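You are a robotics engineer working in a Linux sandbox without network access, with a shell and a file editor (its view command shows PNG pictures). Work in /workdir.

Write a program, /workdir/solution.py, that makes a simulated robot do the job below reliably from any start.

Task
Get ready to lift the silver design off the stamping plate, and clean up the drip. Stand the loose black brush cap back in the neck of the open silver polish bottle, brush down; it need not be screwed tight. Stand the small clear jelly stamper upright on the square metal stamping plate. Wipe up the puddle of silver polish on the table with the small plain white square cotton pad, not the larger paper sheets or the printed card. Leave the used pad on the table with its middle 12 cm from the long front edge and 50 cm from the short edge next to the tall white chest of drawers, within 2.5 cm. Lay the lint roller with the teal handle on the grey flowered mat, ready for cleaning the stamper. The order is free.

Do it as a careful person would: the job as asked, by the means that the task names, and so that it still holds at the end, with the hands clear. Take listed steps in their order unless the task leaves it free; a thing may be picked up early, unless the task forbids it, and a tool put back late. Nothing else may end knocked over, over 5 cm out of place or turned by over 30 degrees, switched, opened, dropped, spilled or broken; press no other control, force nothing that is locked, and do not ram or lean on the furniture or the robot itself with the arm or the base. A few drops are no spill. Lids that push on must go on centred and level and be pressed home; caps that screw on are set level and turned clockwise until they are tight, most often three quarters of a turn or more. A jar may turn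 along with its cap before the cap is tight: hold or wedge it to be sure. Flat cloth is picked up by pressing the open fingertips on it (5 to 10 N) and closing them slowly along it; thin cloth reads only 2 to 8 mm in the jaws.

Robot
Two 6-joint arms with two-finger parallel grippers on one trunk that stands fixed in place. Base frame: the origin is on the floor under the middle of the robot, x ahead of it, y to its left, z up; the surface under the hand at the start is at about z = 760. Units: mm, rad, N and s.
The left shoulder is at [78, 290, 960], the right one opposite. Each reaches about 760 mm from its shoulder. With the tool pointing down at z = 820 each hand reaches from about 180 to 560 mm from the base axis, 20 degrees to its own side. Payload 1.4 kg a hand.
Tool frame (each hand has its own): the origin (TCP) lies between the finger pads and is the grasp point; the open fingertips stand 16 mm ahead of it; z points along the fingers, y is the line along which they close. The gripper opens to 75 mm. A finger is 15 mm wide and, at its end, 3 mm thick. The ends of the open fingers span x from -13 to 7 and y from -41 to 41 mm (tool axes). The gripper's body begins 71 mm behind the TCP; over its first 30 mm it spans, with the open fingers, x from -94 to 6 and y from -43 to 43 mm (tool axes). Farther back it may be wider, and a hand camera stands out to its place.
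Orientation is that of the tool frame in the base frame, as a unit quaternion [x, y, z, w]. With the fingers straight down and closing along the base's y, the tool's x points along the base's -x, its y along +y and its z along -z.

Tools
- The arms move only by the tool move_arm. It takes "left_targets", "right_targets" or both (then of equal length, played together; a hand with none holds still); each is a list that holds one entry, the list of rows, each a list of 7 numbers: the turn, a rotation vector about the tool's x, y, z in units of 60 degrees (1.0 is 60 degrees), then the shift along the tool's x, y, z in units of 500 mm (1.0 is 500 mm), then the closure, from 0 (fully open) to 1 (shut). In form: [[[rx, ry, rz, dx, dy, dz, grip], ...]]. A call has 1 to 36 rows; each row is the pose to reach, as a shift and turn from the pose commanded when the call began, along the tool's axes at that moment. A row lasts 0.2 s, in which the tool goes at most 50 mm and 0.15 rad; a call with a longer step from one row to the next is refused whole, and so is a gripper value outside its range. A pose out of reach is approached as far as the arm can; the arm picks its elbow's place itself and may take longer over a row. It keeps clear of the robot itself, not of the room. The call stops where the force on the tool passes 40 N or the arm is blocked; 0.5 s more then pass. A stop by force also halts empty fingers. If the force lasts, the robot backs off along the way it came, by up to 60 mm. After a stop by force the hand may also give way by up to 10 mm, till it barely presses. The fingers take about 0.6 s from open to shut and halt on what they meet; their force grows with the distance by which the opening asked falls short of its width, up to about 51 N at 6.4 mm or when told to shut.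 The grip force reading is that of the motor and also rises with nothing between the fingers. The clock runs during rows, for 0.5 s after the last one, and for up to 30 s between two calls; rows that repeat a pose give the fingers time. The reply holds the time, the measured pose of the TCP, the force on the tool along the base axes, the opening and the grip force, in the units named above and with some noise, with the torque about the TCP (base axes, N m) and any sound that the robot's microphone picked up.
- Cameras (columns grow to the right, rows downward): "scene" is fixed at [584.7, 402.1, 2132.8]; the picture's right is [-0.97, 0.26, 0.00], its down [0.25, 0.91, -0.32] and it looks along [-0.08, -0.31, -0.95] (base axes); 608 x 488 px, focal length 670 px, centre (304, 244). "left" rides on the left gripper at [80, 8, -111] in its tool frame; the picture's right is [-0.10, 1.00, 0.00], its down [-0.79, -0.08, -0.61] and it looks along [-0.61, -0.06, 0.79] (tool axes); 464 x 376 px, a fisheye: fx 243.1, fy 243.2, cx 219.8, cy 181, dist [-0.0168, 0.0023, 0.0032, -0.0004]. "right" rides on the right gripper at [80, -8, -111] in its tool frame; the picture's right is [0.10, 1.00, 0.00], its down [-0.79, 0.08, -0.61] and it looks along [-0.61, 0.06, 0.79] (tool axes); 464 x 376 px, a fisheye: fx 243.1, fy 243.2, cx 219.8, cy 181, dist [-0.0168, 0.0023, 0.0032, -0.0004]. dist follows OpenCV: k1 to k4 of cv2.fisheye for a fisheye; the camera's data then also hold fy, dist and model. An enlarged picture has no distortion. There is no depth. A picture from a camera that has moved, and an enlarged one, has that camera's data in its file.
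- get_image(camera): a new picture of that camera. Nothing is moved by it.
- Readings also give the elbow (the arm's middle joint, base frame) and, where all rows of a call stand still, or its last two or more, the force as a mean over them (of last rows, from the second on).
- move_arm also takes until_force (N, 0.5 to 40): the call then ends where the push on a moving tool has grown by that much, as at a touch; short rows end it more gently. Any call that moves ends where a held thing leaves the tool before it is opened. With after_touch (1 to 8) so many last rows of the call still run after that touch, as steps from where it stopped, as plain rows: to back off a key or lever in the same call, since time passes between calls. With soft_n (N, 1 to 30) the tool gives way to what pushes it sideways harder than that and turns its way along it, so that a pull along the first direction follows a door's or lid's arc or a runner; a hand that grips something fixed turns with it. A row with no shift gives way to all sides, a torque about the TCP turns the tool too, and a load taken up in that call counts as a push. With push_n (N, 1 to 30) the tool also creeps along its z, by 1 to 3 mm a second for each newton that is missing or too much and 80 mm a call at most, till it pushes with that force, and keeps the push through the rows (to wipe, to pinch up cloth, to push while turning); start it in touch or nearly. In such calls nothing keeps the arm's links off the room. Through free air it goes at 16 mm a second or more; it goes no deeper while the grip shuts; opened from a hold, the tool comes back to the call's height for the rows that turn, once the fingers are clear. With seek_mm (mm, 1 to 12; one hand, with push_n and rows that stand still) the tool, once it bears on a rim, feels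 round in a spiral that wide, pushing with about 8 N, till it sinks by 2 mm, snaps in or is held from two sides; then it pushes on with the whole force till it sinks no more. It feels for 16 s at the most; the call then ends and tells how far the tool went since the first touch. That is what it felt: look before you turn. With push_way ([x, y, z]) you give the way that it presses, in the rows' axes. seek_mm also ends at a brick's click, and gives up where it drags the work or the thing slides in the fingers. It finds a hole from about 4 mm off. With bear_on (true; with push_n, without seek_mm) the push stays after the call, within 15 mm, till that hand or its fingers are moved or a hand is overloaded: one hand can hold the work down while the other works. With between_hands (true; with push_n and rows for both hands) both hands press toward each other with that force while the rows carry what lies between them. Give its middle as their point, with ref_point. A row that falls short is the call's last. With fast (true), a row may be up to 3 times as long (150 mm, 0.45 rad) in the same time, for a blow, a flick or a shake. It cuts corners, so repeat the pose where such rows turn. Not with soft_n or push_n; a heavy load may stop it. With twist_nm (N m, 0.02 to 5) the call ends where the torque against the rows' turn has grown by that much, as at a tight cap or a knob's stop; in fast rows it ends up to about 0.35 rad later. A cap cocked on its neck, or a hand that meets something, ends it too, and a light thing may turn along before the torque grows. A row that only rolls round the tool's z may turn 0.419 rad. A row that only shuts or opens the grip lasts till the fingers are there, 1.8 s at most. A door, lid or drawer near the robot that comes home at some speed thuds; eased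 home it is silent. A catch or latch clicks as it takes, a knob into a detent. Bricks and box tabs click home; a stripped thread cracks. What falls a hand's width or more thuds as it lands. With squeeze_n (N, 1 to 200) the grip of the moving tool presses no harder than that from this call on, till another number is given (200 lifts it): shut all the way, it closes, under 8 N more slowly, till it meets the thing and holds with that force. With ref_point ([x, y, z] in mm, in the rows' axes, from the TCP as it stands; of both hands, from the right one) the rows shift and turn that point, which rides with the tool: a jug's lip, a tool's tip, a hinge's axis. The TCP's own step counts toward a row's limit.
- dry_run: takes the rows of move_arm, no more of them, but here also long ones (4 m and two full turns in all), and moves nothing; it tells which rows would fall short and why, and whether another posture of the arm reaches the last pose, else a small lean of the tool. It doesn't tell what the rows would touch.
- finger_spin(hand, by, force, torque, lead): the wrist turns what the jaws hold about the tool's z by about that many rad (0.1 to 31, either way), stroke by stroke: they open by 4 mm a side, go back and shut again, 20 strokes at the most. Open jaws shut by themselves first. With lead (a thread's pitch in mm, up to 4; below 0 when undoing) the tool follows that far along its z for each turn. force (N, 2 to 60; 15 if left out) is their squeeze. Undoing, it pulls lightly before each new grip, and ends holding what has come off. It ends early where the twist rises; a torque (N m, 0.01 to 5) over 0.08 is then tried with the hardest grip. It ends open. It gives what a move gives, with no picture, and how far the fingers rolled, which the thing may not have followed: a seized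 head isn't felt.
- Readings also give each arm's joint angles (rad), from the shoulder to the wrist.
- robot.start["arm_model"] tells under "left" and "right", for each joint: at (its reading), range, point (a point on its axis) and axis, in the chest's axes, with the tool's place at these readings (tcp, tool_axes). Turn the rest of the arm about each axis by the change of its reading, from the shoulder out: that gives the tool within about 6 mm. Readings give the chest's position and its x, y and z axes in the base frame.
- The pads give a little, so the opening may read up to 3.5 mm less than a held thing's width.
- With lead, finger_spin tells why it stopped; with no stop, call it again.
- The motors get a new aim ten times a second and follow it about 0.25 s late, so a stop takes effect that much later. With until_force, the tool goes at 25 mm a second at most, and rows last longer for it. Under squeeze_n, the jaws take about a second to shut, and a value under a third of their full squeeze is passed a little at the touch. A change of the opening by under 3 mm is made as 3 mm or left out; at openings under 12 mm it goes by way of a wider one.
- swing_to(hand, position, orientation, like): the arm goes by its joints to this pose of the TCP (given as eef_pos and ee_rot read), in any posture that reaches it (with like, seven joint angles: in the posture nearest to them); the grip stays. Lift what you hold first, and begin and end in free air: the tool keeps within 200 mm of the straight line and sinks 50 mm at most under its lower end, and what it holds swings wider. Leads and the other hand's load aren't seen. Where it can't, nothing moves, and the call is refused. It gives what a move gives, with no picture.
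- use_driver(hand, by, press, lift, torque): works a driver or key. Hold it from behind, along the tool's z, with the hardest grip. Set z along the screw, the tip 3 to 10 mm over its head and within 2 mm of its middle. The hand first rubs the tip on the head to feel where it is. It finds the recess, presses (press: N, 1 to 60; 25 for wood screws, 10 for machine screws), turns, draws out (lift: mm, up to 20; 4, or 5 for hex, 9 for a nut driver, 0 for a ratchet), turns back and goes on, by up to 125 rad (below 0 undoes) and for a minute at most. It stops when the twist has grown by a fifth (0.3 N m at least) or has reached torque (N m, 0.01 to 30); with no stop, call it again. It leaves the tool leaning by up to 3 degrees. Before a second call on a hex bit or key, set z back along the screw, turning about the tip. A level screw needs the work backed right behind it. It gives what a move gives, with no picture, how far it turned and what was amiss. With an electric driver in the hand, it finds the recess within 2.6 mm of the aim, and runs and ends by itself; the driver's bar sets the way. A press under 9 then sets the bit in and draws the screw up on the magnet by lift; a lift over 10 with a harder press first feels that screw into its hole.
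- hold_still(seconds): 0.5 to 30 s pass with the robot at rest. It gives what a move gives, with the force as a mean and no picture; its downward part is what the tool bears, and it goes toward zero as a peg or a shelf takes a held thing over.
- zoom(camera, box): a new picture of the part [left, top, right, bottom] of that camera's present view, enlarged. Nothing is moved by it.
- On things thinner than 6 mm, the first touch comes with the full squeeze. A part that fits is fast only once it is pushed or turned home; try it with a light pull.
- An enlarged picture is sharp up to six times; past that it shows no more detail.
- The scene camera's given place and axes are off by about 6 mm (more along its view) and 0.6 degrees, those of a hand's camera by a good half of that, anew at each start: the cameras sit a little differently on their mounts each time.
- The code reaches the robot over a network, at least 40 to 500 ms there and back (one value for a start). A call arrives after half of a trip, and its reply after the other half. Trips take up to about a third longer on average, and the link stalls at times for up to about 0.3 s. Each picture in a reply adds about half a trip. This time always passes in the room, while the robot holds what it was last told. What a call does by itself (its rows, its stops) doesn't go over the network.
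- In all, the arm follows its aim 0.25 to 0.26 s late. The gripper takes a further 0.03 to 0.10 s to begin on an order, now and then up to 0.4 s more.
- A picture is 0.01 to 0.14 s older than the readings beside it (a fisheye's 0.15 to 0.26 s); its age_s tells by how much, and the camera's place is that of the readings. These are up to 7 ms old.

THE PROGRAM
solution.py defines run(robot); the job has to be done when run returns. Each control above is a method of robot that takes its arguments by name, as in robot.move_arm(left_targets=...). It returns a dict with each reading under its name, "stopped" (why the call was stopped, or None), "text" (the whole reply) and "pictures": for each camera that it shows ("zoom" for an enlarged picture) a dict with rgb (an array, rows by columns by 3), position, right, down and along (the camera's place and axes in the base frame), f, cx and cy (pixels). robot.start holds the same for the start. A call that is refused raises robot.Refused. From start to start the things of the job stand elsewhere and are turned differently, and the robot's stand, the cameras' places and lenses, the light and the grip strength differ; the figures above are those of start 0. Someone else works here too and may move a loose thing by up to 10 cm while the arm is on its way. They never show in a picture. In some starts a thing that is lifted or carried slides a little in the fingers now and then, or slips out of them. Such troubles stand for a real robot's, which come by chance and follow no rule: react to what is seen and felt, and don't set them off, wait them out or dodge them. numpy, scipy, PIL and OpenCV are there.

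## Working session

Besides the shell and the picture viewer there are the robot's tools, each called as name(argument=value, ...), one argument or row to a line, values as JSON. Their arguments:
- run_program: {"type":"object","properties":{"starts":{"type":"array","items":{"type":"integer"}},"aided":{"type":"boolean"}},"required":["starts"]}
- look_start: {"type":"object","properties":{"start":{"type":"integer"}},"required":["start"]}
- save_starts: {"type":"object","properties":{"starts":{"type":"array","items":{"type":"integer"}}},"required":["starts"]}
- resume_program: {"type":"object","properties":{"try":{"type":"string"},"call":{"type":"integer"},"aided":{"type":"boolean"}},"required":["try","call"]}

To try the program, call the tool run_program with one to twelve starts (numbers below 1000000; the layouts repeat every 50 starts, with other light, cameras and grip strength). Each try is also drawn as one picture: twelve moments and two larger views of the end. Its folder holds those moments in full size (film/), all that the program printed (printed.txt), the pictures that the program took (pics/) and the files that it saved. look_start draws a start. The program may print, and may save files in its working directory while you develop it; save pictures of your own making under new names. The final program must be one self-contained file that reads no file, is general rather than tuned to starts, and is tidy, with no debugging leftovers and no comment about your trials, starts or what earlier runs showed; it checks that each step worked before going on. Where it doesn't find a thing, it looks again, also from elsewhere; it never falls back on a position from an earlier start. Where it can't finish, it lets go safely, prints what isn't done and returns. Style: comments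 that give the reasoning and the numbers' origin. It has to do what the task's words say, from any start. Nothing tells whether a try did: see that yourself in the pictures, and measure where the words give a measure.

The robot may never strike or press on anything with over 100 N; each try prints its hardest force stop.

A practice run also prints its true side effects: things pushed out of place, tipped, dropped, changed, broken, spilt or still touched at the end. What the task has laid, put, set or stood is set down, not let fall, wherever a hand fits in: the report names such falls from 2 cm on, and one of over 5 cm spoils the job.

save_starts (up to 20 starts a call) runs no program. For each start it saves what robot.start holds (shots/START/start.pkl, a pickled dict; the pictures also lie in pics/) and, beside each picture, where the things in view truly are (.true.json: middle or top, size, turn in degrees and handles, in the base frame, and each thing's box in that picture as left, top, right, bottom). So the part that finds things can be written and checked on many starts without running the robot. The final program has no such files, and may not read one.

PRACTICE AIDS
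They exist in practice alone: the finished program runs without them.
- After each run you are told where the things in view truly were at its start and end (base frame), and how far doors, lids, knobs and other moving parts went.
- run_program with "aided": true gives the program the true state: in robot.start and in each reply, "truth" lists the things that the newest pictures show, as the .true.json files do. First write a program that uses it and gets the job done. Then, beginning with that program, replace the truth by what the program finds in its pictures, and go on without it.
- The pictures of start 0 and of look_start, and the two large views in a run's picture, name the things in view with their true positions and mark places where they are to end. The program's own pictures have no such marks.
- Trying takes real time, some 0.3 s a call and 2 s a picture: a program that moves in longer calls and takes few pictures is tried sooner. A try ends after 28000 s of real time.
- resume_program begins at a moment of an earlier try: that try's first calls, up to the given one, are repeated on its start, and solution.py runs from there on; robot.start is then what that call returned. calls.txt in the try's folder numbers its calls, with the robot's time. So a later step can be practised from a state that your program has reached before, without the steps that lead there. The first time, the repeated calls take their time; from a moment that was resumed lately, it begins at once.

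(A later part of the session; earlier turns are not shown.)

```bash
cd /workdir && for r in runs/06[1-9]_*; do [ -f $r/log.txt ] && echo -n "$(basename $r) "; done; echo; grep -h -A6 -E "PADSLIDE" runs/069_start39/log.txt | head -20; grep -h SURVEY runs/069_start39/log.txt | tail -3; grep -n "def polyline" -A8 src/*.py
```

```text
061_start138 061_start139 061_start38 061_start39 061_start88 061_start89 062_start138 062_start188 062_start189 062_start238 062_start239 062_start38 062_start39 064_start138 064_start239 064_start38 064_start39 065_start189 065_start288 065_start289 065_start339 065_start38 065_start39 065_start49 066_start288 066_start338 066_start389 069_start39 069_start438 
[491] PADSLIDE left cost 9.0 [[237.5 329.9  12. ]
 [237.2 453.9  12. ]
 [318.4 454.1   5. ]
 [263.2 192.   35. ]
 [252.9 143.    6. ]]
[496]    fit the cotton pad moved [-0.5  0.2] [0.] score 1.14 reach 3 camz 948
[496]    fit the cotton pad moved [-0.6  0.2] [0.] score 1.14 reach 12 camz 948
--
[563] PADSLIDE left cost 0.6 [[205.8 303.8  12. ]
 [205.5 427.8  12. ]
 [279.5 427.9   5. ]
 [255.  165.9  35. ]
 [252.9 143.    6. ]]
[568]    fit the cotton pad moved [ 1.3 -0.6] [0.] score 1.01 reach 3 camz 937
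[568]    fit the cotton pad moved [ 1.3 -0.6] [0.] score 1.01 reach 12 camz 937
[486] SURVEY capped bottle [-86.   50.4] | plate [-8.8 11.4 36.6] | stamper [-8.2  9.8] | lint roller [-74.4 -98.7 -60.2] | cotton pad [-246.3 -149.5    7.7] stands 3 puddles [797] scores  bottle 0.30/0.28 capped 0.73/0.30 plate 1.02/0.19 cap 0.52/0.52 stamper 0.41/0.32 stand 0.70/0.69 bottle 0.30/0.28 capped 0.52/0.30 roller 0.83/0.26 pad 1.26/0.62 stand 0.70/0.69
[563] SURVEY capped bottle [-86.   50.4] | plate [-8.8 11.4 36.6] | stamper [-8.4  9.4] | lint roller [-74.4 -98.8 -60.2] | cotton pad [-300.3 -245.6   11.6] stands 3 puddles [161] scores  bottle 0.28/0.28 capped 0.72/0.31 plate 1.03/0.27 cap 0.51/0.46 stamper 0.42/0.32 stand 0.70/0.70 bottle 0.28/0.28 capped 0.51/0.31 roller 0.83/0.28 pad 1.34/0.62 stand 0.70/0.70
[647] SURVEY capped bottle [-86.1  50.5] | plate [-8.8 11.4 36.6] | stamper [-8.3  9.4] | lint roller [-74.5 -98.8 -60.2] | cotton pad [-296.5 -252.9   84.6] stands 3 puddles [124] scores  bottle 0.28/0.27 capped 0.71/0.30 plate 1.00/0.22 cap 0.53/0.52 stamper 0.43/0.31 stand 0.70/0.70 bottle 0.28/0.27 capped 0.50/0.30 roller 0.83/0.29 pad 1.27/0.63 stand 0.70/0.70
src/b_outline.py:73:def polyline(vertices, count):
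src/b_outline.py-74-    """Lines through vertices (..., n, 3), each side cut into count pieces."""
src/b_outline.py-75-    return np.concatenate([np.linspace(vertices[..., i, :], vertices[..., i + 1, :], count, endpoint=False, axis=-2)
src/b_outline.py-76-                           for i in range(vertices.shape[-2] - 1)] + [vertices[..., -1:, :]], -2)
src/b_outline.py-77-
src/b_outline.py-78-
src/b_outline.py-79-def disc(radius):
src/b_outline.py-80-    return cv2.getStructuringElement(cv2.MORPH_ELLIPSE, (2 * int(radius) + 1,) * 2)
src/b_outline.py-81-
```

```bash
cd /workdir && cp -r src src_069 && python - <<'E'
from ed import *
sub('f_survey.py','''    def obstacles(self, without=None):
        things = [(shape, x) for shape, x in self.places.items() if shape is not without]
        things += [(NAIL_STAND, x) for x in self.stands]
        return [part for shape, x in things for part in shape.blocks(x)] + self.clutter + [self.robot_stand]
''','''    def loose_things(self, without=None):
        things = [(shape, x) for shape, x in self.places.items() if shape is not without]
        things += [(NAIL_STAND, x) for x in self.stands]
        return [part for shape, x in things for part in shape.blocks(x)] + self.clutter

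    def obstacles(self, without=None):
        return self.loose_things(without) + [self.robot_stand]
''')
sub('h_job.py','''        """The hand keeps its axes all the way, and a centimetre of reach in hand for its corrections."""
''','''        """The hand keeps its axes all the way. As it strays by a centimetre, it needs that much reach and room."""
''')
sub('h_job.py','''            cost[arm.solve(p, R)[1] < 10] = np.inf
        return''','''            cost[arm.solve(p, R)[1] < 10] = np.inf
        balls, things = hand_shape(arm, self.OPENING), survey.loose_things()
        for p in polyline(places, 12):
            room = min(np.linalg.norm(p - places[0]) / 4, 12)  # it begins where it is sent
            cost[clearance(balls, np.tile(p, (len(R), 1)), R, things) < room] = np.inf
        return''')
E
cat > t125.py <<'E'
"pad slides of dev runs, planned anew"
import dev,sys,re,glob,numpy as np
M=dev.load();np.set_printoptions(precision=0,suppress=True,linewidth=200)
SH={s.name[4:]:s for s in (M.BOTTLE,M.CAPPED,M.PLATE,M.CAP,M.STAMPER,M.ROLLER,M.PAD)}
for f in sorted(sum([glob.glob(f'runs/{a}*/log.txt') for a in sys.argv[1:]],[])):
    run=f.split('/')[1];txt=open(f).read();V=dev.views(run,M);st=dev.reply(run,0)
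    for m in re.finditer(r'\[(\d+)\] PADSLIDE (\w+) cost (\S+) (\[\[.*?\]\])',txt,re.S):
        n=int(m[1]);stops=np.array(re.findall(r'-?\d+\.\d*',m[4]),float).reshape(-1,3)
        s=[s for s in re.finditer(r'\[(\d+)\] SURVEY (.*?) stands',txt) if int(s[1])<=n][-1];k=int(s[1])
        w=[v for v in V if v.tag=='wideplan' and v.extra['n']==k][0];mv=[v for v in V if v.tag=='mat' and v.extra['n']==k][0]
        mat=M.Mat.__new__(M.Mat);mat.centre,mat.yaw=mv.extra['centre'],mv.extra['yaw']
        S=M.Survey.__new__(M.Survey);S.mat=mat;S.places={};S.wide=M.Plan([w],M.at_height(mat.centre+[-130,40,0],760),(320,500),1.0)
        for part in s[2].split(' | '):
            name,v=part.split(' [');v=np.array(v.strip(']').split(),float);S.places[SH[name]]=np.r_[v[:2]+mat.centre[:2],np.radians(v[2:])]
        if M.PAD not in S.places: continue
        S.stands=[mat.centre[:2]+o for o in ((-115,115),(-108,170),(-48,175))];S.clutter=S._clutter()
        facing=np.radians(45) if int(run.split('start')[1])%50 in (38,39) else 0.
        L=re.search(r'facing',txt)
        rb=type('R',(),{'start':st})();arms=[M.Arm(rb,h) for h in ('right','left')]
        out=[]
        for fc in ((facing,-facing) if facing else (0.,)):
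            S.robot_stand=M.robot_stand(fc)
            for a in arms: a.face(fc)
            try:
                p=M.PadSlide(arms,S,[[tuple(s) for s in stops]]);P=M.polyline(M.lifted(np.array([p.x[:2]]+[s[:2] for s in p.stops]),777.5),20)
                g=M.clearance(M.hand_shape(p.arm,24.),P,np.tile(p.R,(len(P),1,1)),S.loose_things()).min();out.append(f'{p.arm.side} {p.cost:.1f} gap {g:.0f}')
            except M.Trouble: out.append('NONE')
        print(run,n,len(stops),'was',m[2],m[3],'now',out)
E
python t125.py 065 066 069 064 2>&1 | tail -50
```

```text
065_start189 424 5 was left 8.5 now ['left 7.2 gap 40', 'NONE']
065_start189 518 5 was left 0.6 now ['left 0.5 gap 40', 'NONE']
065_start189 604 5 was left 0.2 now ['left 0.2 gap 40', 'NONE']
065_start189 690 5 was right 0.6 now ['right 0.6 gap 34', 'NONE']
065_start288 382 5 was left 6.4 now ['left 6.2 gap 40', 'NONE']
065_start288 632 5 was left 0.3 now ['left 0.3 gap 40', 'NONE']
065_start289 467 5 was left 9.2 now ['left 5.5 gap 40', 'NONE']
065_start339 422 5 was left 9.0 now ['left 5.8 gap 40', 'NONE']
065_start339 495 5 was right 0.8 now ['left 0.4 gap 40', 'NONE']
065_start38 415 5 was left 6.2 now ['left 5.5 gap 40', 'NONE']
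065_start39 323 5 was left 9.0 now ['left 6.5 gap 40', 'NONE']
065_start39 419 5 was left 0.6 now ['left 0.4 gap 40', 'NONE']
065_start49 349 5 was left 0.7 now ['left 0.3 gap 40']
066_start288 370 5 was left 6.3 now ['left 6.2 gap 40', 'NONE']
066_start338 477 5 was left 6.5 now ['left 7.1 gap 40', 'NONE']
066_start338 571 5 was left 0.4 now ['left 0.5 gap 40', 'NONE']
066_start389 473 5 was left 9.1 now ['left 6.3 gap 40', 'NONE']
066_start389 556 5 was left 0.7 now ['left 0.4 gap 40', 'NONE']
069_start39 491 5 was left 9.0 now ['left 6.4 gap 40', 'NONE']
069_start39 563 5 was left 0.6 now ['left 0.4 gap 40', 'NONE']
069_start438 474 5 was left 6.2 now ['left 5.1 gap 40', 'NONE']
069_start438 567 5 was left 0.4 now ['left 0.3 gap 40', 'NONE']
069_start438 653 5 was right 3.3 now ['right 5.2 gap 15', 'NONE']
```

```bash
cd /workdir && python - <<'E'
from ed import *
sub('h_job.py','''        """The pad is full with about four fifths of the puddle's 1100 mm²; the rest can only be thinned out."""
        left = sum(map(len, self.survey.puddles(self.survey.wide)))
        return self.wipes > 0 and left < (90 if self.wipes == 1 else 350)
''','''        """The pad is full with about four fifths of the puddle's 1100 mm²; the rest can only be thinned out.

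        What two strokes leave away from the puddle's place is a film, which a third would just spread.
        """
        patches = self.survey.puddles(self.survey.wide)
        if self.wipes > 1:
            patches = [patch[np.linalg.norm(patch - self.puddle, axis=1) < 30] for patch in patches]
        return self.wipes > 0 and sum(map(len, patches)) < (90 if self.wipes == 1 else 350)
''')
sub('h_job.py','''        axes = -turn(2, self.mat.yaw)[:2, :2].T  # away from the mat, and to the right
''','''        if not self.wipes:
            self.puddle = middle
        axes = -turn(2, self.mat.yaw)[:2, :2].T  # away from the mat, and to the right
''')
sub('h_job.py','self.survey = self.pad_goal = self.lean =','self.survey = self.puddle = self.pad_goal = self.lean =')
E
python lint.py; sed -n 250,500p src/g_errand.py
```

```text
local blocks x 891
local judge plan 935
local judge x 935
local lines eye 1003
local find expected 1093
local misleading turns 1400
local grips arm 1517
local grips arm 1537
local grips arm 1600
2264 lines []

class StamperErrand(Errand):
    SHAPE, OPENING, SQUEEZE, WIDTH = STAMPER, 50.0, 20, (25, 37)
    BALLS = np.array([(0, 0, z, 18) for z in (775, 789, 803)], float)

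    def grips(self, arm):
        """By its widest part, which is above its middle, so that it hangs upright."""
        return upright_grips(801.0)

    def goals(self):
        yaw = np.radians(np.arange(0, 360, 7.5))
        return np.tile(at_height(self.survey[PLATE], PLATE.z - MAT_Z), (len(yaw), 1)), turn(2, yaw), 0 * yaw

    def deliver(self):
        plate = sight(self.arm, PLATE, self.survey[PLATE], 3)
        self.base = at_height(plate, self.base[0][2]), self.base[1]
        self.set_down()


class RollerErrand(Errand):
    SHAPE, OPENING, SQUEEZE, WIDTH, PARTING = ROLLER, 44.0, 40, (10, 26), 44.0
    BALLS = np.vstack([rod(np.arange(-96, 0, 12), 11, ROLLER.z), rod(np.arange(10, 97, 12), 23, ROLLER.z)])

    def grips(self, arm):
        """By the handle, near to the roll, which is the heavy end, and as deep as the table allows.

        A rolled hand's lower finger rises as it closes, so that may begin right on the table.
        """
        way, place, pitch, roll = combinations([1.0, -1.0], np.arange(-28.0, -71, -14),
                                               np.radians(np.arange(40, 151, 5)), np.radians(np.arange(-40, 41, 10)))
        R = turn(2, np.arccos(way)) @ grasp_axes(heading(0.0), -UP, pitch, roll)
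        inward = unit(R[..., 2] * [0, 1, 1])
        tips = (FINGER[2:4] + [0, self.OPENING / 2 + 3, 0]) * [[[1, 1, 1]], [[1, -1, 1]]]
        lowest = (R[:, 2] @ tips.reshape(-1, 3).T).min(1)
        depth = (ROLLER.z + lowest - TABLE_Z - 4.5 + 8 * np.abs(np.sin(roll))) / np.cos(roll)
        p = place[:, None] * heading(0.0) + ROLLER.z * UP + depth[:, None] * inward
        cost = (place / 70) ** 2 + (pitch - 1.6) ** 2 + (roll / 0.3) ** 2
        hand, (sheets, handle) = hand_shape(arm, self.WIDTH[0]), ROLLER.blocks(np.zeros(3))
        gap = np.minimum(clearance(hand, p, R, [sheets]), clearance(hand[hand[:, 2] < -50], p, R, [handle]))
        return p, R, np.where(gap > 3.5, cost + (gap < 6), np.inf)

    def outline(self, eye):
        """The hand hides the end that is not on its camera's side."""
        lines = super().outline(eye)
        return lines[3:6] if self.grip[1][0, 0] > 0 else lines[:3]

    def goals(self):
        """Places with the roll on the bare mat, the roomier the better.

        The handle is held off the ground by the roll, so at need it may jut over a sheet or the edge.
        """
        mat = self.survey.mat
        x, y, yaw = combinations(*(np.arange(-h, h, 8.0) for h in MAT_HALF), np.radians(np.arange(0, 360, 7.5)))
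        origin = at_height(mat.centre, MAT_Z - TABLE_Z) + np.stack([x, y, 0 * x], -1) @ turn(2, mat.yaw).T
        points = origin[:, None] + self.BALLS[:, :1] * heading(yaw)[:, None]
        room = self.survey.bare_mat(ROLLER)(points) - self.BALLS[:, 3]
        ok = (room[:, self.BALLS[:, 0] > 0].min(1) > 7) & self.survey.on_mat(points, -15).all(1)
        ok[ok] = clearance(self.BALLS, origin[ok], turn(2, yaw[ok]), self.obstacles) > 8
        return origin[ok], turn(2, yaw[ok]), 4 * np.exp(-np.maximum(room[ok].min(1), -3) / 10)


class CapErrand(Errand):
    SHAPE, OPENING, SQUEEZE, WIDTH, PLUMB, SLIDE = CAP, 28.0, 20, (12, 19), 46.0, 10.0
    DOUBT = (0.05, 0.05, 0.15, 0.25)  # its mouth shows against the bottle's many rings
    BALLS = np.vstack([rod([-10, 0, 10], 9, CAP.z), rod(np.arange(18, 44, 5), 3, CAP.z)])
    TOP = np.array([-CAP.radius, 0, CAP.z])
    lean = None  # once it is let go, how far its top is off the bottle's axis

    def grips(self, arm):
        """Slantwise from behind its top, so that the same grip can also hold it upright.

        The fingertips' corner comes 24 mm from the cap's mouth and 3.5 mm over the mat.
        """
        pitch, roll = combinations(np.radians(np.arange(40, 61, 2.0)), np.radians(np.arange(-20, 21, 2.5)))
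        R = grasp_axes(heading(0.0), -UP, pitch, roll)
        inward = np.cos(pitch)[:, None] * R[..., 0] + np.sin(pitch)[:, None] * R[..., 2]
        drop = (5.5 - 11 * np.abs(np.sin(roll))) / np.cos(roll)
        p = self.TOP + [CAP_LENGTH - 24, 0, 0] + drop[:, None] * inward - R @ FINGER[3]
        return p, R, (roll / 0.35) ** 2 + ((pitch - 0.95) / 0.25) ** 2

    def goals(self):
        yaw = np.radians(np.arange(0, 360, 3.0))
        Q = turn(2, yaw) @ turn(1, np.pi / 2)
        return at_height(self.survey[BOTTLE], SEATED_Z) - Q @ self.TOP, Q, 0 * yaw

    def outline(self, eye):
        """Held, the cap hides its stem from the camera, and its sides merge with the fingers."""
        axis = heading(0.0)
        return [arc(self.TOP + 0.8 * axis, axis, 8.0, eye, count=25),
                arc(self.TOP + CAP_LENGTH * axis, axis, CAP_RADIUS, eye, -1.2, 1.2, 25)]

    def misleading(self, turns):
        """With its top turned toward the camera, the arc of its mouth would fall on the top's ring."""
        return np.arccos(self.grip[1][0, 2]) - turns < 0.68

    def point(self, s):
        """In tool axes, the point of the cap's axis that is s from its top."""
        return (self.TOP + [s, 0, 0] - self.grip[0]) @ self.grip[1]

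    def where(self, s):
        """That point, from the middle of the bottle's rim."""
        p, R = self.arm.pose()
        return p + R @ self.point(s) - at_height(self.bottle, NECK_Z)

    def steer(self, s, height, off):
        """Moves that point to a height over the rim, and off its middle; returns the miss."""
        return self.arm.nudge(at_height(self.bottle + off, NECK_Z + height), self.point(s))

    def bottle_outline(self):
        return np.concatenate(NECK.lines(self.bottle, self.arm.camera().C))

    def follow_bottle(self, view, shape, reach):
        place, score = shape.fit(view, self.bottle, reach)
        if score > shape.least_close:
            self.bottle = place
        return score > shape.least_close

    def sight_bottle(self):
        """The neck shows between the fingers while the cap hangs beyond it and to the camera's side.

        Cap and neck are seen in one picture, so that the camera's own errors drop out.
        """
        arm = self.arm
        self.away = unit(self.bottle - arm.camera().C[:2])
        R = arm.pose()[1]
        R = spin(np.cross(R @ (self.point(1) - self.point(0)), -UP)) @ R
        off = 9 * self.away + 5 * np.sign(arm.mount[0][1]) * R[:2, 1]
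        arm.approach(at_height(self.bottle, NECK_Z + 24) - R @ self.point(BRUSH_END), R)  # upright where it is to go in
        for reach in (4, 8, 12):
            for _ in range(3):
                if np.linalg.norm(self.steer(BRUSH_END, 20, off)[:2]) < 2:
                    break
            if self.follow_bottle(self.look_at_grip(self.bottle_outline()), NECK, reach):
                return
        raise Trouble("the open bottle is not where it was")

    def hover(self, s, off=0.0):
        """Brings the brush's end, or the cap's mouth, to just over the rim. Either has 1.3 mm of play.

        The arm's steps scatter by about as much, so it takes several; it ends after a good one.
        They go down bit by bit, since the shoulder would lag by a centimetre if it had to reverse.
        Once the stem is in the neck, a wide step shifts the bottle, and the hand must not chase that far.
        """
        first = self.bottle
        for k, height in enumerate((17, 13, 10, 8, 7.5, 7, 6.5, 6, 5.5, 5, 4.5, 4, 4, 4, 4, 4, 4, 4)):
            self.steer(s, np.clip(self.where(s)[2], 3, height), off)
            if s == CAP_LENGTH:
                view = self.look_at_grip(self.bottle_outline())
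                self.follow_bottle(view, UnderCap(view), 3)
            x, y, z = self.where(s)
            centred = np.linalg.norm(np.subtract((x, y), off)) < 0.4 + 0.025 * k
            if z < -4 or (z < 9 and (centred or np.linalg.norm(self.bottle - first) > 8)):
                return

    def feed_brush(self):
        """Where it comes to rest on the rim, it is tried nearer and farther; the camera tells that worst."""
        for off in np.outer([0, 1.2, -1.2], self.away):
            self.hover(BRUSH_END, off)
            for _ in range(2):
                if self.steer(BRUSH_END, -6.5, off)[2] < 3.5:
                    break
            self.look_at_grip()
            if self.where(BRUSH_END)[2] < -3:
                return
            self.arm.rise(10)
            self.sight_bottle()
        raise Trouble("the brush does not find the bottle's neck")

    def look_at_lean(self):
        """In its place the cap stands straight. Caught on the rim, its top is 12 mm aside and 5 mm higher.

        The bottle may have shifted a little, so the cap's foot is fitted, too.
        """
        top = arc(at_height(self.bottle, SEATED_Z), UP, 22, self.arm.camera().C)
        view = self.arm.enlarged(np.concatenate([top, self.bottle_outline()]))
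        mm = view.f[0] / np.linalg.norm(at_height(self.bottle, SEATED_Z - 15) - view.C)  # in pixels

        def score(v):  # by length, since a foreshortened outline finds look-alikes; all of it has 110 mm
            foot, lean = self.bottle + v[:, :2], v[:, 2:]
            top = lifted(foot + lean, SEATED_Z + 5 * (np.linalg.norm(lean, axis=-1) > STRAIGHT))
            axis = unit(lifted(foot + lean / 8, NECK_Z) - top)
            mouth = top + CAP_LENGTH * axis
            lines = [arc(top + 0.8 * axis, axis, 8.0, view.C, count=17),
                     *flanks(top + 3 * axis, mouth, CAP_RADIUS, view.C, 11),
                     arc(mouth, axis, CAP_RADIUS, view.C, -1.2, 1.2, 11)]
            return edges.length(lines) / (110 * mm) - 0.004 * (v[:, :2] ** 2).sum(-1)

        found = np.zeros(4)
        for blur, reach, step in ((0.4, [4, 4, 16, 16], [1, 1, 0.7, 0.7]), (0.2, [1.5] * 4, [0.3] * 4)):
            edges = Edges(view, max(1.2, blur * mm))
            found, quality = search(score, found, reach, step)
        if quality < 0.38:
            raise Trouble("the brush cap is not to be seen on the bottle")
        self.bottle, self.lean = self.bottle + found[:2], found[2:]

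    def deliver(self):
        """Lets the cap go just over the rim, brush inside; it sinks the last centimetre by itself.

        Pushed down, it would catch on the rim and drag the bottle.
        """
        self.bottle = self.survey[BOTTLE]
        self.sight_bottle()
        self.feed_brush()
        self.hover(CAP_LENGTH)
        self.let_go()
        self.lean = 12 * self.away  # till it is seen to be straight
        self.look_at_lean()


class CapPinch(CapErrand):
    """Rights a cap that has caught on the rim. It leans to the side to which it is off, so the
    fingers close gently along that line; that slides it over the neck, and it drops home.
    """

    OPENING = 56.0

    def __init__(self, arms, survey, bottle, lean):
        self.bottle, self.lean, self.holding = bottle, lean, False
        azimuth, tilt = combinations(np.radians(np.arange(0, 360, 7.5)), np.radians(np.arange(0, 61, 7.5)))
        R = leaning(azimuth, tilt)
        p = at_height(-2 * unit(lean), SEATED_Z - 8) - R @ [-2, 0, 8]  # the pads' middle, 2 mm past the axis
        poses = compose(frame(bottle), (p, R))
        cost = (heading(azimuth)[:, :2] @ unit(lean) / 0.2) ** 2 + (tilt - 0.4) ** 2
        cost = np.array([cost + stretch(arm, *poses) + crowding(arm, *poses, self.OPENING, survey.obstacles())
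                         for arm in arms])
        which, k = np.unravel_index(cost.argmin(), cost.shape)
        self.cost, self.arm, self.grip = cost.min(), arms[which], (p[k], R[k])
        if not np.isfinite(self.cost):
            raise Trouble("neither arm can get at the leaning brush cap")

    def run(self):
        arm, self.base, planned = self.arm, frame(self.bottle), unit(self.lean)
        self.come_over()
        arm.approach(*self.over(35))
        self.look_at_lean()
        self.base = frame(self.bottle)
        if self.lean @ planned > STRAIGHT:
            arm.approach(*self.over(20))
            arm.settle(self.over(8)[0], (2, 4))
            arm.settle(self.over(0)[0], (1, 3), 5)
            arm.jaws(0, squeeze_n=3)
            arm.jaws(self.OPENING)
            self.look_at_lean()
```

```bash
cd /workdir && cat >> devrun.py <<'E'
if OPT.get('forcemat'):
    def forced_plan(j):
        if j.mat_home is None:
            j.mat_home=j.mat.centre
            j.slide_mat(j.mat_home-30*M.heading(j.arms[0].facing)); j.look(); j.need(M.STAMPER,M.PLATE)
        return M.StamperErrand(j.arms,j.survey)
    M.Job.plan_stamper=forced_plan
E
echo '{"tries":3,"forcemat":1,"skip":["is_wiped","pad_lies","roller_lies"]}' > opts.json; cp stub.py solution.py; grep -n "def refresh" -B22 -A22 src/*.py | cut -d- -f3- | head -90
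```

```text
        k = np.unravel_index(score.argmax(), score.shape)
        best = max(best, (score[k], points[k], yaw), key=lambda b: b[0])
    if best[0] < 0.12:
        raise Trouble("the mat is not in sight")
    return best[1:]


class Mat:
    """The flowered mat: a sharp top view of it is the map by which the hands find their place."""

    STEP = 0.4

    def __init__(self, scene, near):
        self.scene, self.centre, self._rays = scene, near, {}
        self.refresh(trust=1.0)

    def outline(self, margin=0.0):
        return corners(self.centre, MAT_HALF + margin, self.yaw)

    def local(self, points):
        return ((points - self.centre) @ turn(2, self.yaw))[..., :2]

src/a_core.py:231:    def refresh(self, trust=1e4):
        """Finds the mat and maps it. Only the first time may that move the scene camera's place."""
        self.centre, self.yaw = find_mat(self.scene.picture(), self.centre, 30)
        self._fit_edges(self.scene.cover(self.outline(30), self.STEP), trust)
        self.points = grid(self.centre, MAT_HALF + 25, self.STEP, self.yaw)
        self.rgb = mosaic(self.views, self.points)
        self.grey = grey(self.rgb)
        seen = ndimage.minimum_filter(self.grey, 9) > 0
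        self._soft = cv2.GaussianBlur(self.grey, (0, 0), 1.2) * seen

    def _fit_edges(self, views, trust):
        """Four straight edges of known length fix the camera's height and lean over the table."""
        given, centre, yaw = self.scene.view, self.centre, self.yaw
        v = np.zeros(9)

        def errors(v, edges):
            camera, R = given.nudged(v), turn(2, yaw + v[8])
            off = [((camera.hit(uv, MAT_Z) - centre - [v[6], v[7], 0]) @ R)[:, axis] - place
                   for axis, place, uv in edges]
            return np.concatenate(off + [trust * v[:3] / 0.06, trust * v[3:6] / 50])

        for reach in (12, 3, 1.5):
            edges, camera = [], given.nudged(v)
```

run_program(
  starts=[38,39,12,21],
)

```text
start 38: the program ran to its end; ended at 719 s after 451 calls; force stops 0; side effects: none; picture: runs/070_start38/film.png
truly, at the start (base frame, mm): polish brush cap middle [655.0, -110.0, 770.0], turned -13.0 degrees; silver stamping polish middle [636.0, -2.0, 785.0], turned 70.0 degrees; jelly stamper middle [706.0, 13.0, 784.0], turned -173.0 degrees; penguin stamping plate middle [672.0, -90.0, 762.0], turned 82.0 degrees; cotton pad middle [389.0, -35.0, 761.0], its own corners [[383.0, 3.0, 761.0], [350.0, -41.0, 761.0], [394.0, -74.0, 761.0], [427.0, -30.0, 761.0]], 100% lying open; table front strip top [463.0, 103.0, 760.0], turned -135.0 degrees; lint roller middle [691.0, 372.0, 783.0], turned 146.0 degrees; flowered work mat middle [670.0, -105.0, 761.0], turned -135.0 degrees; polish brush cap middle [424.0, -219.0, 798.0], turned -160.0 degrees; polish brush cap middle [389.0, -269.0, 798.0], turned -146.0 degrees; blue stamping polish middle [424.0, -219.0, 783.0], turned -160.0 degrees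; polish brush cap middle [346.0, -318.0, 798.0], turned -104.0 degrees; white stamping polish middle [389.0, -269.0, 783.0], turned -146.0 degrees; polish brush cap middle [470.0, -272.0, 798.0], turned -132.0 degrees; polish brush cap middle [435.0, -322.0, 798.0], turned -118.0 degrees; gel polish bottle middle [346.0, -318.0, 783.0], turned -104.0 degrees
truly, at the end (base frame, mm): polish brush cap middle [639.0, -5.0, 804.0], turned -60.0 degrees; silver stamping polish middle [639.0, -5.0, 785.0], turned 63.0 degrees; jelly stamper middle [671.0, -84.0, 785.0], turned -173.0 degrees; penguin stamping plate middle [668.0, -83.0, 762.0], turned 81.0 degrees; cotton pad middle [389.0, -35.0, 761.0], its own corners [[383.0, 3.0, 761.0], [350.0, -41.0, 761.0], [394.0, -74.0, 761.0], [427.0, -30.0, 761.0]], 100% lying open; table front strip top [463.0, 103.0, 760.0], turned -135.0 degrees; lint roller middle [691.0, 372.0, 783.0], turned 146.0 degrees; flowered work mat middle [665.0, -97.0, 761.0], turned -135.0 degrees; mixer cup middle [375.0, -559.0, 818.0], slid to -0.0 (shut 0.0, open 3.0); remover bottle middle [311.0, -679.0, 826.0], turned -147.0 degrees; vortex mixer middle [370.0, -554.0, 785.0], turned -135.0 degrees; polish brush cap middle [346.0, -318.0, 798.0], turned -104.0 degrees; gel polish bottle middle [346.0, -318.0, 783.0], turned -104.0 degrees; polish brush cap middle [389.0, -269.0, 798.0], turned -146.0 degrees; polish brush cap middle [435.0, -322.0, 798.0], turned -118.0 degrees; white stamping polish middle [389.0, -269.0, 783.0], turned -146.0 degrees
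truly, parts that move: mixer cup slides from 0 (shut) to 3 (open) mm: -0 at the start, -0 to -0 on the way, -0 at the end; mixer power key slides from 0 (shut) to 2 (open) mm: -0 at the start, -0 to -0 on the way, -0 at the end; jelly stamper head slides from 0 (shut) to 4 (open) mm: -0 at the start, -0 to -0 on the way, -0 at the end; dispenser lid turns from 0 (shut) to 125 (open) degrees: 0 at the start, 0 to 0 on the way, 0 at the end
All steps are done.
calls 451 time None real 766s goal err None

start 39: the program ran to its end; ended at 1068 s after 571 calls; force stops 0; side effects: silver polish was pushed out of place; picture: runs/070_start39/film.png
truly, at the start (base frame, mm): polish brush cap middle [655.0, -110.0, 770.0], turned -13.0 degrees; silver stamping polish middle [643.0, -7.0, 785.0], turned 62.0 degrees; jelly stamper middle [728.0, -13.0, 784.0], turned -117.0 degrees; penguin stamping plate middle [672.0, -90.0, 762.0], turned 82.0 degrees; cotton pad middle [389.0, -35.0, 761.0], its own corners [[383.0, 3.0, 761.0], [350.0, -41.0, 761.0], [394.0, -74.0, 761.0], [427.0, -30.0, 761.0]], 100% lying open; table front strip top [463.0, 103.0, 760.0], turned -135.0 degrees; lint roller middle [573.0, 288.0, 783.0], turned -72.0 degrees; flowered work mat middle [670.0, -105.0, 761.0], turned -135.0 degrees; polish brush cap middle [424.0, -219.0, 798.0], turned -160.0 degrees; polish brush cap middle [389.0, -269.0, 798.0], turned -146.0 degrees; polish brush cap middle [347.0, -318.0, 798.0], turned -104.0 degrees; blue stamping polish middle [424.0, -219.0, 783.0], turned -160.0 degrees; white stamping polish middle [389.0, -269.0, 783.0], turned -146.0 degrees; gel polish bottle middle [347.0, -318.0, 783.0], turned -104.0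 degrees; polish brush cap middle [470.0, -272.0, 798.0], turned -132.0 degrees; polish brush cap middle [435.0, -322.0, 798.0], turned -118.0 degrees
truly, at the end (base frame, mm): polish brush cap middle [501.0, -133.0, 808.0], turned -65.0 degrees; silver stamping polish middle [502.0, -134.0, 785.0], turned 64.0 degrees; jelly stamper middle [663.0, -83.0, 785.0], turned -146.0 degrees; penguin stamping plate middle [667.0, -82.0, 762.0], turned 82.0 degrees; cotton pad middle [389.0, -35.0, 761.0], its own corners [[383.0, 3.0, 761.0], [350.0, -41.0, 761.0], [394.0, -74.0, 761.0], [427.0, -30.0, 761.0]], 100% lying open; table front strip top [463.0, 103.0, 760.0], turned -135.0 degrees; lint roller middle [573.0, 288.0, 783.0], turned -72.0 degrees; flowered work mat middle [664.0, -96.0, 761.0], turned -135.0 degrees; remover bottle cap middle [311.0, -679.0, 888.0], turned -147.0 degrees; remover bottle middle [311.0, -679.0, 826.0], turned -147.0 degrees; mixer cup middle [375.0, -559.0, 818.0], slid to -0.0 (shut 0.0, open 3.0); vortex mixer middle [370.0, -554.0, 785.0], turned -135.0 degrees; polish brush cap middle [347.0, -318.0, 798.0], turned -104.0 degrees; gel polish bottle middle [347.0, -318.0, 783.0], turned -104.0 degrees; polish brush cap middle [389.0, -269.0, 798.0], turned -146.0 degrees; polish brush cap middle [435.0, -322.0, 798.0], turned -118.0 degrees
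truly, parts that move: mixer cup slides from 0 (shut) to 3 (open) mm: -0 at the start, -0 to -0 on the way, -0 at the end; mixer power key slides from 0 (shut) to 2 (open) mm: -0 at the start, -0 to -0 on the way, -0 at the end; jelly stamper head slides from 0 (shut) to 4 (open) mm: -0 at the start, -0 to -0 on the way, -0 at the end; sticky roll turns from 0 (shut) to 360 (open) degrees: -0 at the start, -0 to -0 on the way, -0 at the end; dispenser lid turns from 0 (shut) to 125 (open) degrees: 0 at the start, 0 to 0 on the way, 0 at the end
Could not stand the brush cap in the bottle this time: the left hand does not get to where it is sent
Could not stand the brush cap in the bottle this time: the right arm was stopped: stopped in row 7 (right hand): the held thing left the tool; the commanded pose is now the measured one
Could not put back the bottle this time: the capped bottle is not where it was
Could not put back the bottle this time: the capped bottle is not where it was
Could not put back the bottle this time: the capped bottle is not where it was
Not done: stand the brush cap in the bottle; put back the bottle
calls 571 time None real 1296s goal err None

start 12: the program ran to its end; ended at 433 s after 319 calls; force stops 0; side effects: cotton pad was laid on the spill, not wiped over it; picture: runs/070_start12/film.png
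truly, at the start (base frame, mm): polish brush cap middle [591.0, 85.0, 770.0], turned 32.0 degrees; silver stamping polish middle [474.0, -15.0, 785.0], turned -168.0 degrees; jelly stamper middle [624.0, 281.0, 784.0], turned 30.0 degrees; penguin stamping plate middle [589.0, 112.0, 762.0], turned 126.0 degrees; cotton pad middle [350.0, -50.0, 761.0], its own corners [[319.0, -27.0, 761.0], [327.0, -81.0, 761.0], [381.0, -73.0, 761.0], [373.0, -19.0, 761.0]], 100% lying open; table front strip top [305.0, 100.0, 760.0], turned -90.0 degrees; lint roller middle [307.0, 294.0, 783.0], turned -42.0 degrees; flowered work mat middle [598.0, 100.0, 761.0], turned -90.0 degrees; sticky roll middle [345.0, 260.0, 783.0], turned to -0.0 degrees (shut 0.0, open 360.0); practice nail on the grey stand middle [483.0, 215.0, 778.0], turned -78.0 degrees; polish brush cap middle [505.0, -155.0, 798.0], turned -115.0 degrees; practice nail on the white stand middle [490.0, 270.0, 778.0], turned -95.0 degrees; blue stamping polish middle [505.0, -155.0, 783.0], turned -115.0 degrees; polish brush cap middle [515.0, -215.0, 798.0], turned -101.0 degrees; practice nail on the pink stand middle [500.0, 355.0, 777.0], turned -86.0 degrees; practice nail on the black stand middle [550.0, 275.0, 778.0], turned -104.0 degrees
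truly, at the end (base frame, mm): polish brush cap middle [474.0, -9.0, 804.0], turned -113.0 degrees; silver stamping polish middle [474.0, -9.0, 785.0], turned -168.0 degrees; jelly stamper middle [587.0, 122.0, 785.0], turned 11.0 degrees; penguin stamping plate middle [588.0, 121.0, 762.0], turned 127.0 degrees; cotton pad middle [346.0, -48.0, 761.0], its own corners [[316.0, -23.0, 761.0], [321.0, -78.0, 761.0], [376.0, -73.0, 761.0], [371.0, -18.0, 761.0]], 100% lying open; table front strip top [305.0, 100.0, 760.0], turned -90.0 degrees; lint roller middle [307.0, 294.0, 783.0], turned -42.0 degrees; flowered work mat middle [597.0, 110.0, 761.0], turned -89.0 degrees; sticky roll middle [345.0, 260.0, 783.0], turned to -0.0 degrees (shut 0.0, open 360.0)
truly, parts that move: sticky roll turns from 0 (shut) to 360 (open) degrees: -0 at the start, -0 to -0 on the way, -0 at the end; jelly stamper head slides from 0 (shut) to 4 (open) mm: -0 at the start, -0 to -0 on the way, -0 at the end
All steps are done.
calls 319 time None real 550s goal err None

start 21: the program ran to its end; ended at 449 s after 316 calls; force stops 0; side effects: none; picture: runs/070_start21/film.png
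truly, at the start (base frame, mm): polish brush cap middle [591.0, 35.0, 770.0], turned 32.0 degrees; silver stamping polish middle [503.0, 38.0, 785.0], turned 134.0 degrees; jelly stamper middle [645.0, 157.0, 784.0], turned -52.0 degrees; penguin stamping plate middle [589.0, 62.0, 762.0], turned 126.0 degrees; cotton pad middle [350.0, -100.0, 761.0], its own corners [[319.0, -77.0, 761.0], [327.0, -131.0, 761.0], [381.0, -123.0, 761.0], [373.0, -69.0, 761.0]], 100% lying open; table front strip top [305.0, 50.0, 760.0], turned -90.0 degrees; lint roller middle [262.0, 261.0, 783.0], turned -50.0 degrees; flowered work mat middle [598.0, 50.0, 761.0], turned -90.0 degrees; sticky roll middle [295.0, 222.0, 783.0], turned to -0.0 degrees (shut 0.0, open 360.0); practice nail on the grey stand middle [483.0, 165.0, 778.0], turned -78.0 degrees; practice nail on the white stand middle [490.0, 220.0, 778.0], turned -95.0 degrees; polish brush cap middle [505.0, -205.0, 798.0], turned -115.0 degrees; blue stamping polish middle [505.0, -205.0, 783.0], turned -115.0 degrees; practice nail on the pink stand middle [500.0, 305.0, 777.0], turned -86.0 degrees; practice nail on the black stand middle [550.0, 225.0, 778.0], turned -104.0 degrees; polish brush cap middle [515.0, -265.0, 798.0], turned -101.0 degrees
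truly, at the end (base frame, mm): polish brush cap middle [496.0, 40.0, 804.0], turned 97.0 degrees; silver stamping polish middle [496.0, 40.0, 785.0], turned 130.0 degrees; jelly stamper middle [583.0, 56.0, 785.0], turned -64.0 degrees; penguin stamping plate middle [583.0, 55.0, 762.0], turned 122.0 degrees; cotton pad middle [350.0, -100.0, 761.0], its own corners [[319.0, -77.0, 761.0], [327.0, -131.0, 761.0], [381.0, -123.0, 761.0], [373.0, -69.0, 761.0]], 100% lying open; table front strip top [305.0, 50.0, 760.0], turned -90.0 degrees; lint roller middle [262.0, 261.0, 783.0], turned -50.0 degrees; flowered work mat middle [590.0, 43.0, 761.0], turned -94.0 degrees; sticky roll middle [295.0, 222.0, 783.0], turned to -0.0 degrees (shut 0.0, open 360.0); polish brush cap middle [520.0, -330.0, 798.0], turned -59.0 degrees
truly, parts that move: sticky roll turns from 0 (shut) to 360 (open) degrees: -0 at the start, -0 to -0 on the way, -0 at the end; jelly stamper head slides from 0 (shut) to 4 (open) mm: -0 at the start, -0 to -0 on the way, -0 at the end
All steps are done.
calls 316 time None real 515s goal err None
```

```bash
cd /workdir && for s in 38 39 12 21; do echo == $s; grep -E "MATSLIDE|mat slid|mat at|Could|ERRAND" runs/070_start$s/log.txt | awk '{k=$0; sub(/^\[[0-9]+\]/,"",k)} k!=p{print} {p=k}' | cut -c1-170; done
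```

```text
== 38
[17]   mat at [539.1 401.8 761. ] -0.9
[59] ERRAND the open bottle left cost 3.4 lean at place 45 grip [  0.   0. 782.] goal [ -88.8 -156.7 -761. ] 0
[106]   mat at [539.1 401.8 761. ] -0.9
[112] ERRAND the brush cap right cost 0.6 lean at place 50 grip [-13.   -1.  781.4] goal [ 666.8 -318.2   57.2] 168
[222]   mat at [539.3 402.1 761. ] -0.8
[228] MATSLIDE right spot [-82.8 -80.8] way [-21.2 -21.2   0. ] centre [539.3 402.1 761. ] -0.846642530126921
[241]   mat slid, hand [-17.   -8.1  -1.4] F [8.0, 0.4, 6.5]
[258]   mat at [500.3 361.4 761. ] -1.4
[264] ERRAND the stamper left cost 1.2 lean at place 55 grip [  0.   0. 801.] goal [  -7.2   13.  -760. ] 0
[317]   mat at [500.3 361.4 761. ] -1.4
[323] MATSLIDE right spot [-72.8 -80.8] way [39.  40.7  0. ] centre [500.3 361.4 761. ] -1.363784580234291
[336]   mat slid, hand [41.7 48.3  1.4] F [4.9, 3.1, 6.4]
[350]   mat at [521.5 395.7 761. ] -0.9
[356] MATSLIDE right spot [-112.7  -50.9] way [17.8  6.4  0. ] centre [521.5 395.7 761. ] -0.9257164555998575
[369]   mat slid, hand [17.5 14.1  1.5] F [2.3, 4.4, 8.0]
[383]   mat at [529.7 403.6 761. ] -1.0
[389] ERRAND the capped bottle left cost 3.7 lean at place 45 grip [  0.   0. 782.] goal [ -85.7   47.5 -761. ] 0
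[445]   mat at [529.7 403.6 761. ] -1.0
== 39
[14]   mat at [551.6 393.9 761. ] 0.0
[53] ERRAND the open bottle left cost 4.2 lean at place 50 grip [  0.   0. 782.] goal [ -86.5 -158.  -761. ] 0
[127] Could not stand the brush cap in the bottle this time: the left hand does not get to where it is sent
[134]   mat at [548.6 393.4 761. ] 0.3
[140] ERRAND the open bottle right cost 4.3 lean at place 50 grip [  0.   0. 782.] goal [ -89.6 -146.5 -761. ] 0
[187]   mat at [548.6 393.4 761. ] 0.3
[193] ERRAND the brush cap right cost 0.7 lean at place 50 grip [-13.   -1.  781.4] goal [ 677.6 -224.1   57.2] 174
[225] Could not stand the brush cap in the bottle this time: the right arm was stopped: stopped in row 7 (right hand): the held thing left the tool; the commanded pose is
[232]   mat at [548.5 393.7 761. ] 0.3
[238] MATSLIDE right spot [-82.9 -80.8] way [-21.2 -21.2   0. ] centre [548.5 393.7 761. ] 0.343671007471477
[251]   mat slid, hand [-14.4  -4.8  -0.5] F [7.4, -0.1, 6.5]
[262]   mat at [510.9 355.1 761. ] -0.8
[268] ERRAND the stamper right cost 1.5 lean at place 55 grip [  0.   0. 801.] goal [  -7.6   12.6 -760. ] -30
[315]   mat at [510.9 355.1 761. ] -0.8
[321] ERRAND the brush cap right cost 0.9 lean at place 52 grip [-12.4   0.  780.7] goal [ 652.5 -340.9   57.2] 165
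[446]   mat at [511.  355.1 761. ] -0.8
[452] MATSLIDE right spot [-72.8 -70.8] way [37.5 38.7  0. ] centre [511.  355.1 761. ] -0.8356450985533835
[464]   mat slid, hand [38.1 44.2  1.5] F [2.0, 2.1, 4.6]
[475]   mat at [534.6 386.9 761. ] -0.0
[481] MATSLIDE right spot [-112.8  -60.8] way [13.9  6.8  0. ] centre [534.6 386.9 761. ] -0.03476262272580249
[494]   mat slid, hand [15.3 12.9  1.7] F [-9.4, -1.4, 6.5]
[505]   mat at [541.1 395.1 761. ] -0.0
[511] ERRAND the capped bottle right cost 4.3 lean at place 50 grip [  0.   0. 782.] goal [ -78.5   50.  -761. ] 0
[518] Could not put back the bottle this time: the capped bottle is not where it was
[525]   mat at [541.1 395.1 761. ] 0.0
[531] ERRAND the capped bottle right cost 4.3 lean at place 50 grip [  0.   0. 782.] goal [ -78.5   50.  -761. ] 0
[538] Could not put back the bottle this time: the capped bottle is not where it was
[545]   mat at [541.1 395.1 761. ] 0.0
[551] ERRAND the capped bottle right cost 4.3 lean at place 50 grip [  0.   0. 782.] goal [ -78.5   50.  -761. ] 0
[558] Could not put back the bottle this time: the capped bottle is not where it was
[565]   mat at [541.1 395.1 761. ] -0.0
== 12
[17]   mat at [599.7  81.2 761. ] -0.8
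[59] ERRAND the brush cap left cost 0.3 lean at place 54 grip [-11.9   0.5 781.3] goal [-363.8 -845.5   57.2] 72
[188]   mat at [599.7  81.2 761. ] -0.8
[194] MATSLIDE left spot [-83.3   0.4] way [-30.    0.8   0. ] centre [599.7  81.2 761. ] -0.8385508878138197
[207]   mat slid, hand [-17.2  -4.   -1.4] F [5.3, 0.8, 8.0]
[221]   mat at [541.9  74.  761. ] -7.7
[227] ERRAND the stamper left cost 0.2 lean at place 25 grip [  0.   0. 801.] goal [  -6.3   12.7 -760. ] -22
[280]   mat at [541.9  74.  761. ] -7.7
[286] MATSLIDE left spot [-113.3  -29.6] way [57.8  7.1  0. ] centre [541.9  74.  761. ] -7.680029985246057
[299]   mat slid, hand [63.5  8.   1.1] F [-3.3, 0.4, 5.8]
[313]   mat at [598.4  90.9 761. ] -0.0
== 21
[17]   mat at [594.4  34.2 761. ] -0.8
[57] ERRAND the brush cap right cost 0.5 lean at place 56 grip [-11.3  -0.5 781.4] goal [-294.6  733.2   57.2] -75
[187]   mat at [594.4  34.2 761. ] -0.8
[191] MATSLIDE left spot [-63.3  50.4] way [-30.    0.8   0. ] centre [594.4  34.2 761. ] -0.8060636816483903
[204]   mat slid, hand [-15.6  -4.7  -0.9] F [7.3, -0.2, 5.3]
[218]   mat at [533.9  37.7 761. ] -3.1
[222] ERRAND the stamper left cost 0.2 lean at place 25 grip [  0.   0. 801.] goal [  -7.2   12.  -760. ] -8
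[281]   mat at [534.   37.7 761. ] -3.1
[285] MATSLIDE left spot [-63.3  50.4] way [60.4 -3.5  0. ] centre [534.   37.7 761. ] -3.1037981137407895
[298]   mat slid, hand [68.8 -8.6  1.9] F [1.6, -3.1, 6.9]
[312]   mat at [586.7  27.6 761. ] -4.8
```

View /workdir/runs/070_start39/film.png

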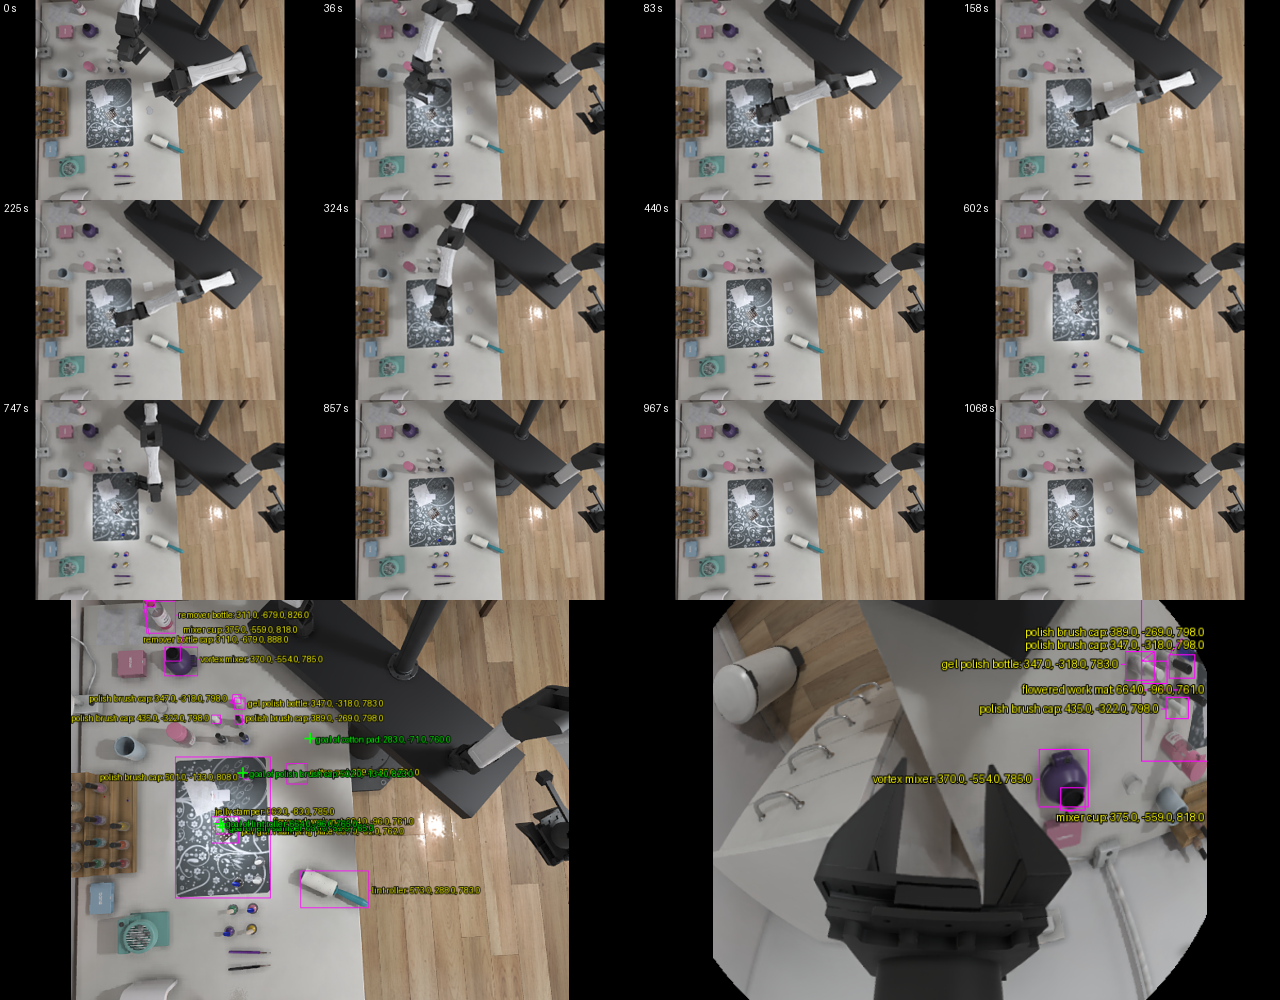

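```bash
cd /workdir && python - <<'E'
from ed import *
sub('c_arm.py','''    def withdraw(self):
''','''    def ease(self):
        """Takes the sideways pull off a hand that presses down, lest it flick what lies under it as it lifts."""
        p, R = self.forward(self.joints())
        self.play(self.rows([self.inverse(at_height(p, self.aim[0][2]), R)[0]], 8))

    def lift_off(self):
        """Goes straight up till it is seen to rise; in a push the aim has crept down by an unknown way."""
        clear = self.pose()[0][2] + 14
        for _ in range(4):
            if self.pose()[0][2] < clear:
                self.glide(self.pose()[0] + 18 * UP, 4)

    def withdraw(self):
''')
sub('h_job.py','''        """Takes the sideways pull off, lest the hand flick the pad, and lifts.

        A wet pad can cling to the fingertips; then they are spread farther before the next lift.
        """
''','''        """A wet pad can cling to the fingertips; then they are spread farther before the next lift."""
''')
sub('h_job.py','''            p, R = arm.forward(arm.joints())
            arm.play(arm.rows([arm.inverse(at_height(p, arm.aim[0][2]), R)[0]], 8))
            arm.jaws(opening)
            pressed = arm.camera()
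            for _ in range(4):  # the aim has crept down by an unknown way
                if arm.camera().C[2] < pressed.C[2] + 14:
                    arm.glide(arm.pose()[0] + 18 * UP, 4)
''','''            arm.ease()
            arm.jaws(opening)
            pressed = arm.camera()
            arm.lift_off()
''')
sub('h_job.py','''        self.arm.glide(self.arm.pose()[0] + 30 * UP, 4)
''','''        self.arm.ease()
        self.arm.lift_off()
        self.arm.swing([self.arm.inverse(*self.arm.aim)[0]])
''')
E
python t74.py 070_start21 191 216
```

```text
192 26 cmd [-314.3 -431.  -220.5] pos [526.8 102.5 849.8] F [-0.7, 0.0, 0.3] [0.39, 0.74, 1.34, 0.6, 1.54, 0.03] {} 
195 19 cmd [  9.7  -2.8 -44.4] pos [536.7  99.1 810. ] F [-1.4, 0.1, 1.2] [0.39, 0.84, 1.35, 0.5, 1.54, 0.03] {} 
198 13 cmd [ -0.6   1.2 -30.5] pos [536.8  99.4 779.1] F [0.3, -0.2, 1.6] [0.39, 0.89, 1.39, 0.41, 1.54, 0.03] {} 
201 8 cmd [0. 0. 0.] pos [537.   99.4 776.7] F [-3.2, 1.1, 5.0] [0.39, 0.89, 1.4, 0.4, 1.54, 0.03] {'push_n': 4, 'push_way': [0.4349655341112304, 0.0, 0.9004471023526764]} 
202 12 cmd [-29.9   0.1  -0.4] pos [533.5  97.1 776.1] F [3.6, 0.8, 6.6] [0.4, 0.82, 1.56, 0.21, 1.56, 0.04] {'push_n': 4, 'push_way': [0.4349655341112304, 0.0, 0.9004471023526764]} 
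203 11 cmd [-26.3   3.2  -3.3] pos [530.3  97.1 775. ] F [5.9, 0.9, 6.2] [0.41, 0.77, 1.7, 0.02, 1.59, 0.06] {'push_n': 4, 'push_way': [0.4349655341112304, 0.0, 0.9004471023526764]} 
204 10 cmd [-23.3   2.7  -5.7] pos [521.2  95.4 773.7] F [7.3, -0.2, 5.3] [0.42, 0.74, 1.82, -0.12, 1.61, 0.08] {'push_n': 4, 'push_way': [0.4349655341112304, 0.0, 0.9004471023526764]} 
205 8 cmd [-8.8  2.9 28.1] pos [488.7  96.4 776.1] F [4.6, -1.4, 1.3] [0.44, 0.68, 1.84, 0.03, 1.59, 0.08] {} 
206 10 cmd [-21.8   9.6  54. ] pos [440.6 115.5 807.1] F [3.0, -0.7, -1.9] [0.45, 0.53, 1.89, 0.28, 1.58, 0.08] {} 
207 8 cmd [23.1 -7.  47. ] pos [459.5 109.3 854.2] F [2.3, -1.4, -0.5] [0.44, 0.42, 1.89, 0.26, 1.58, 0.08] {} 
208 23 cmd [-330.   379.8  151.2] pos [ 130.5  488.8 1002.3] F [0.1, -0.8, -0.6] [-1.22, -0.1, 1.83, 1.41, 1.56, -0.0] {} 
```

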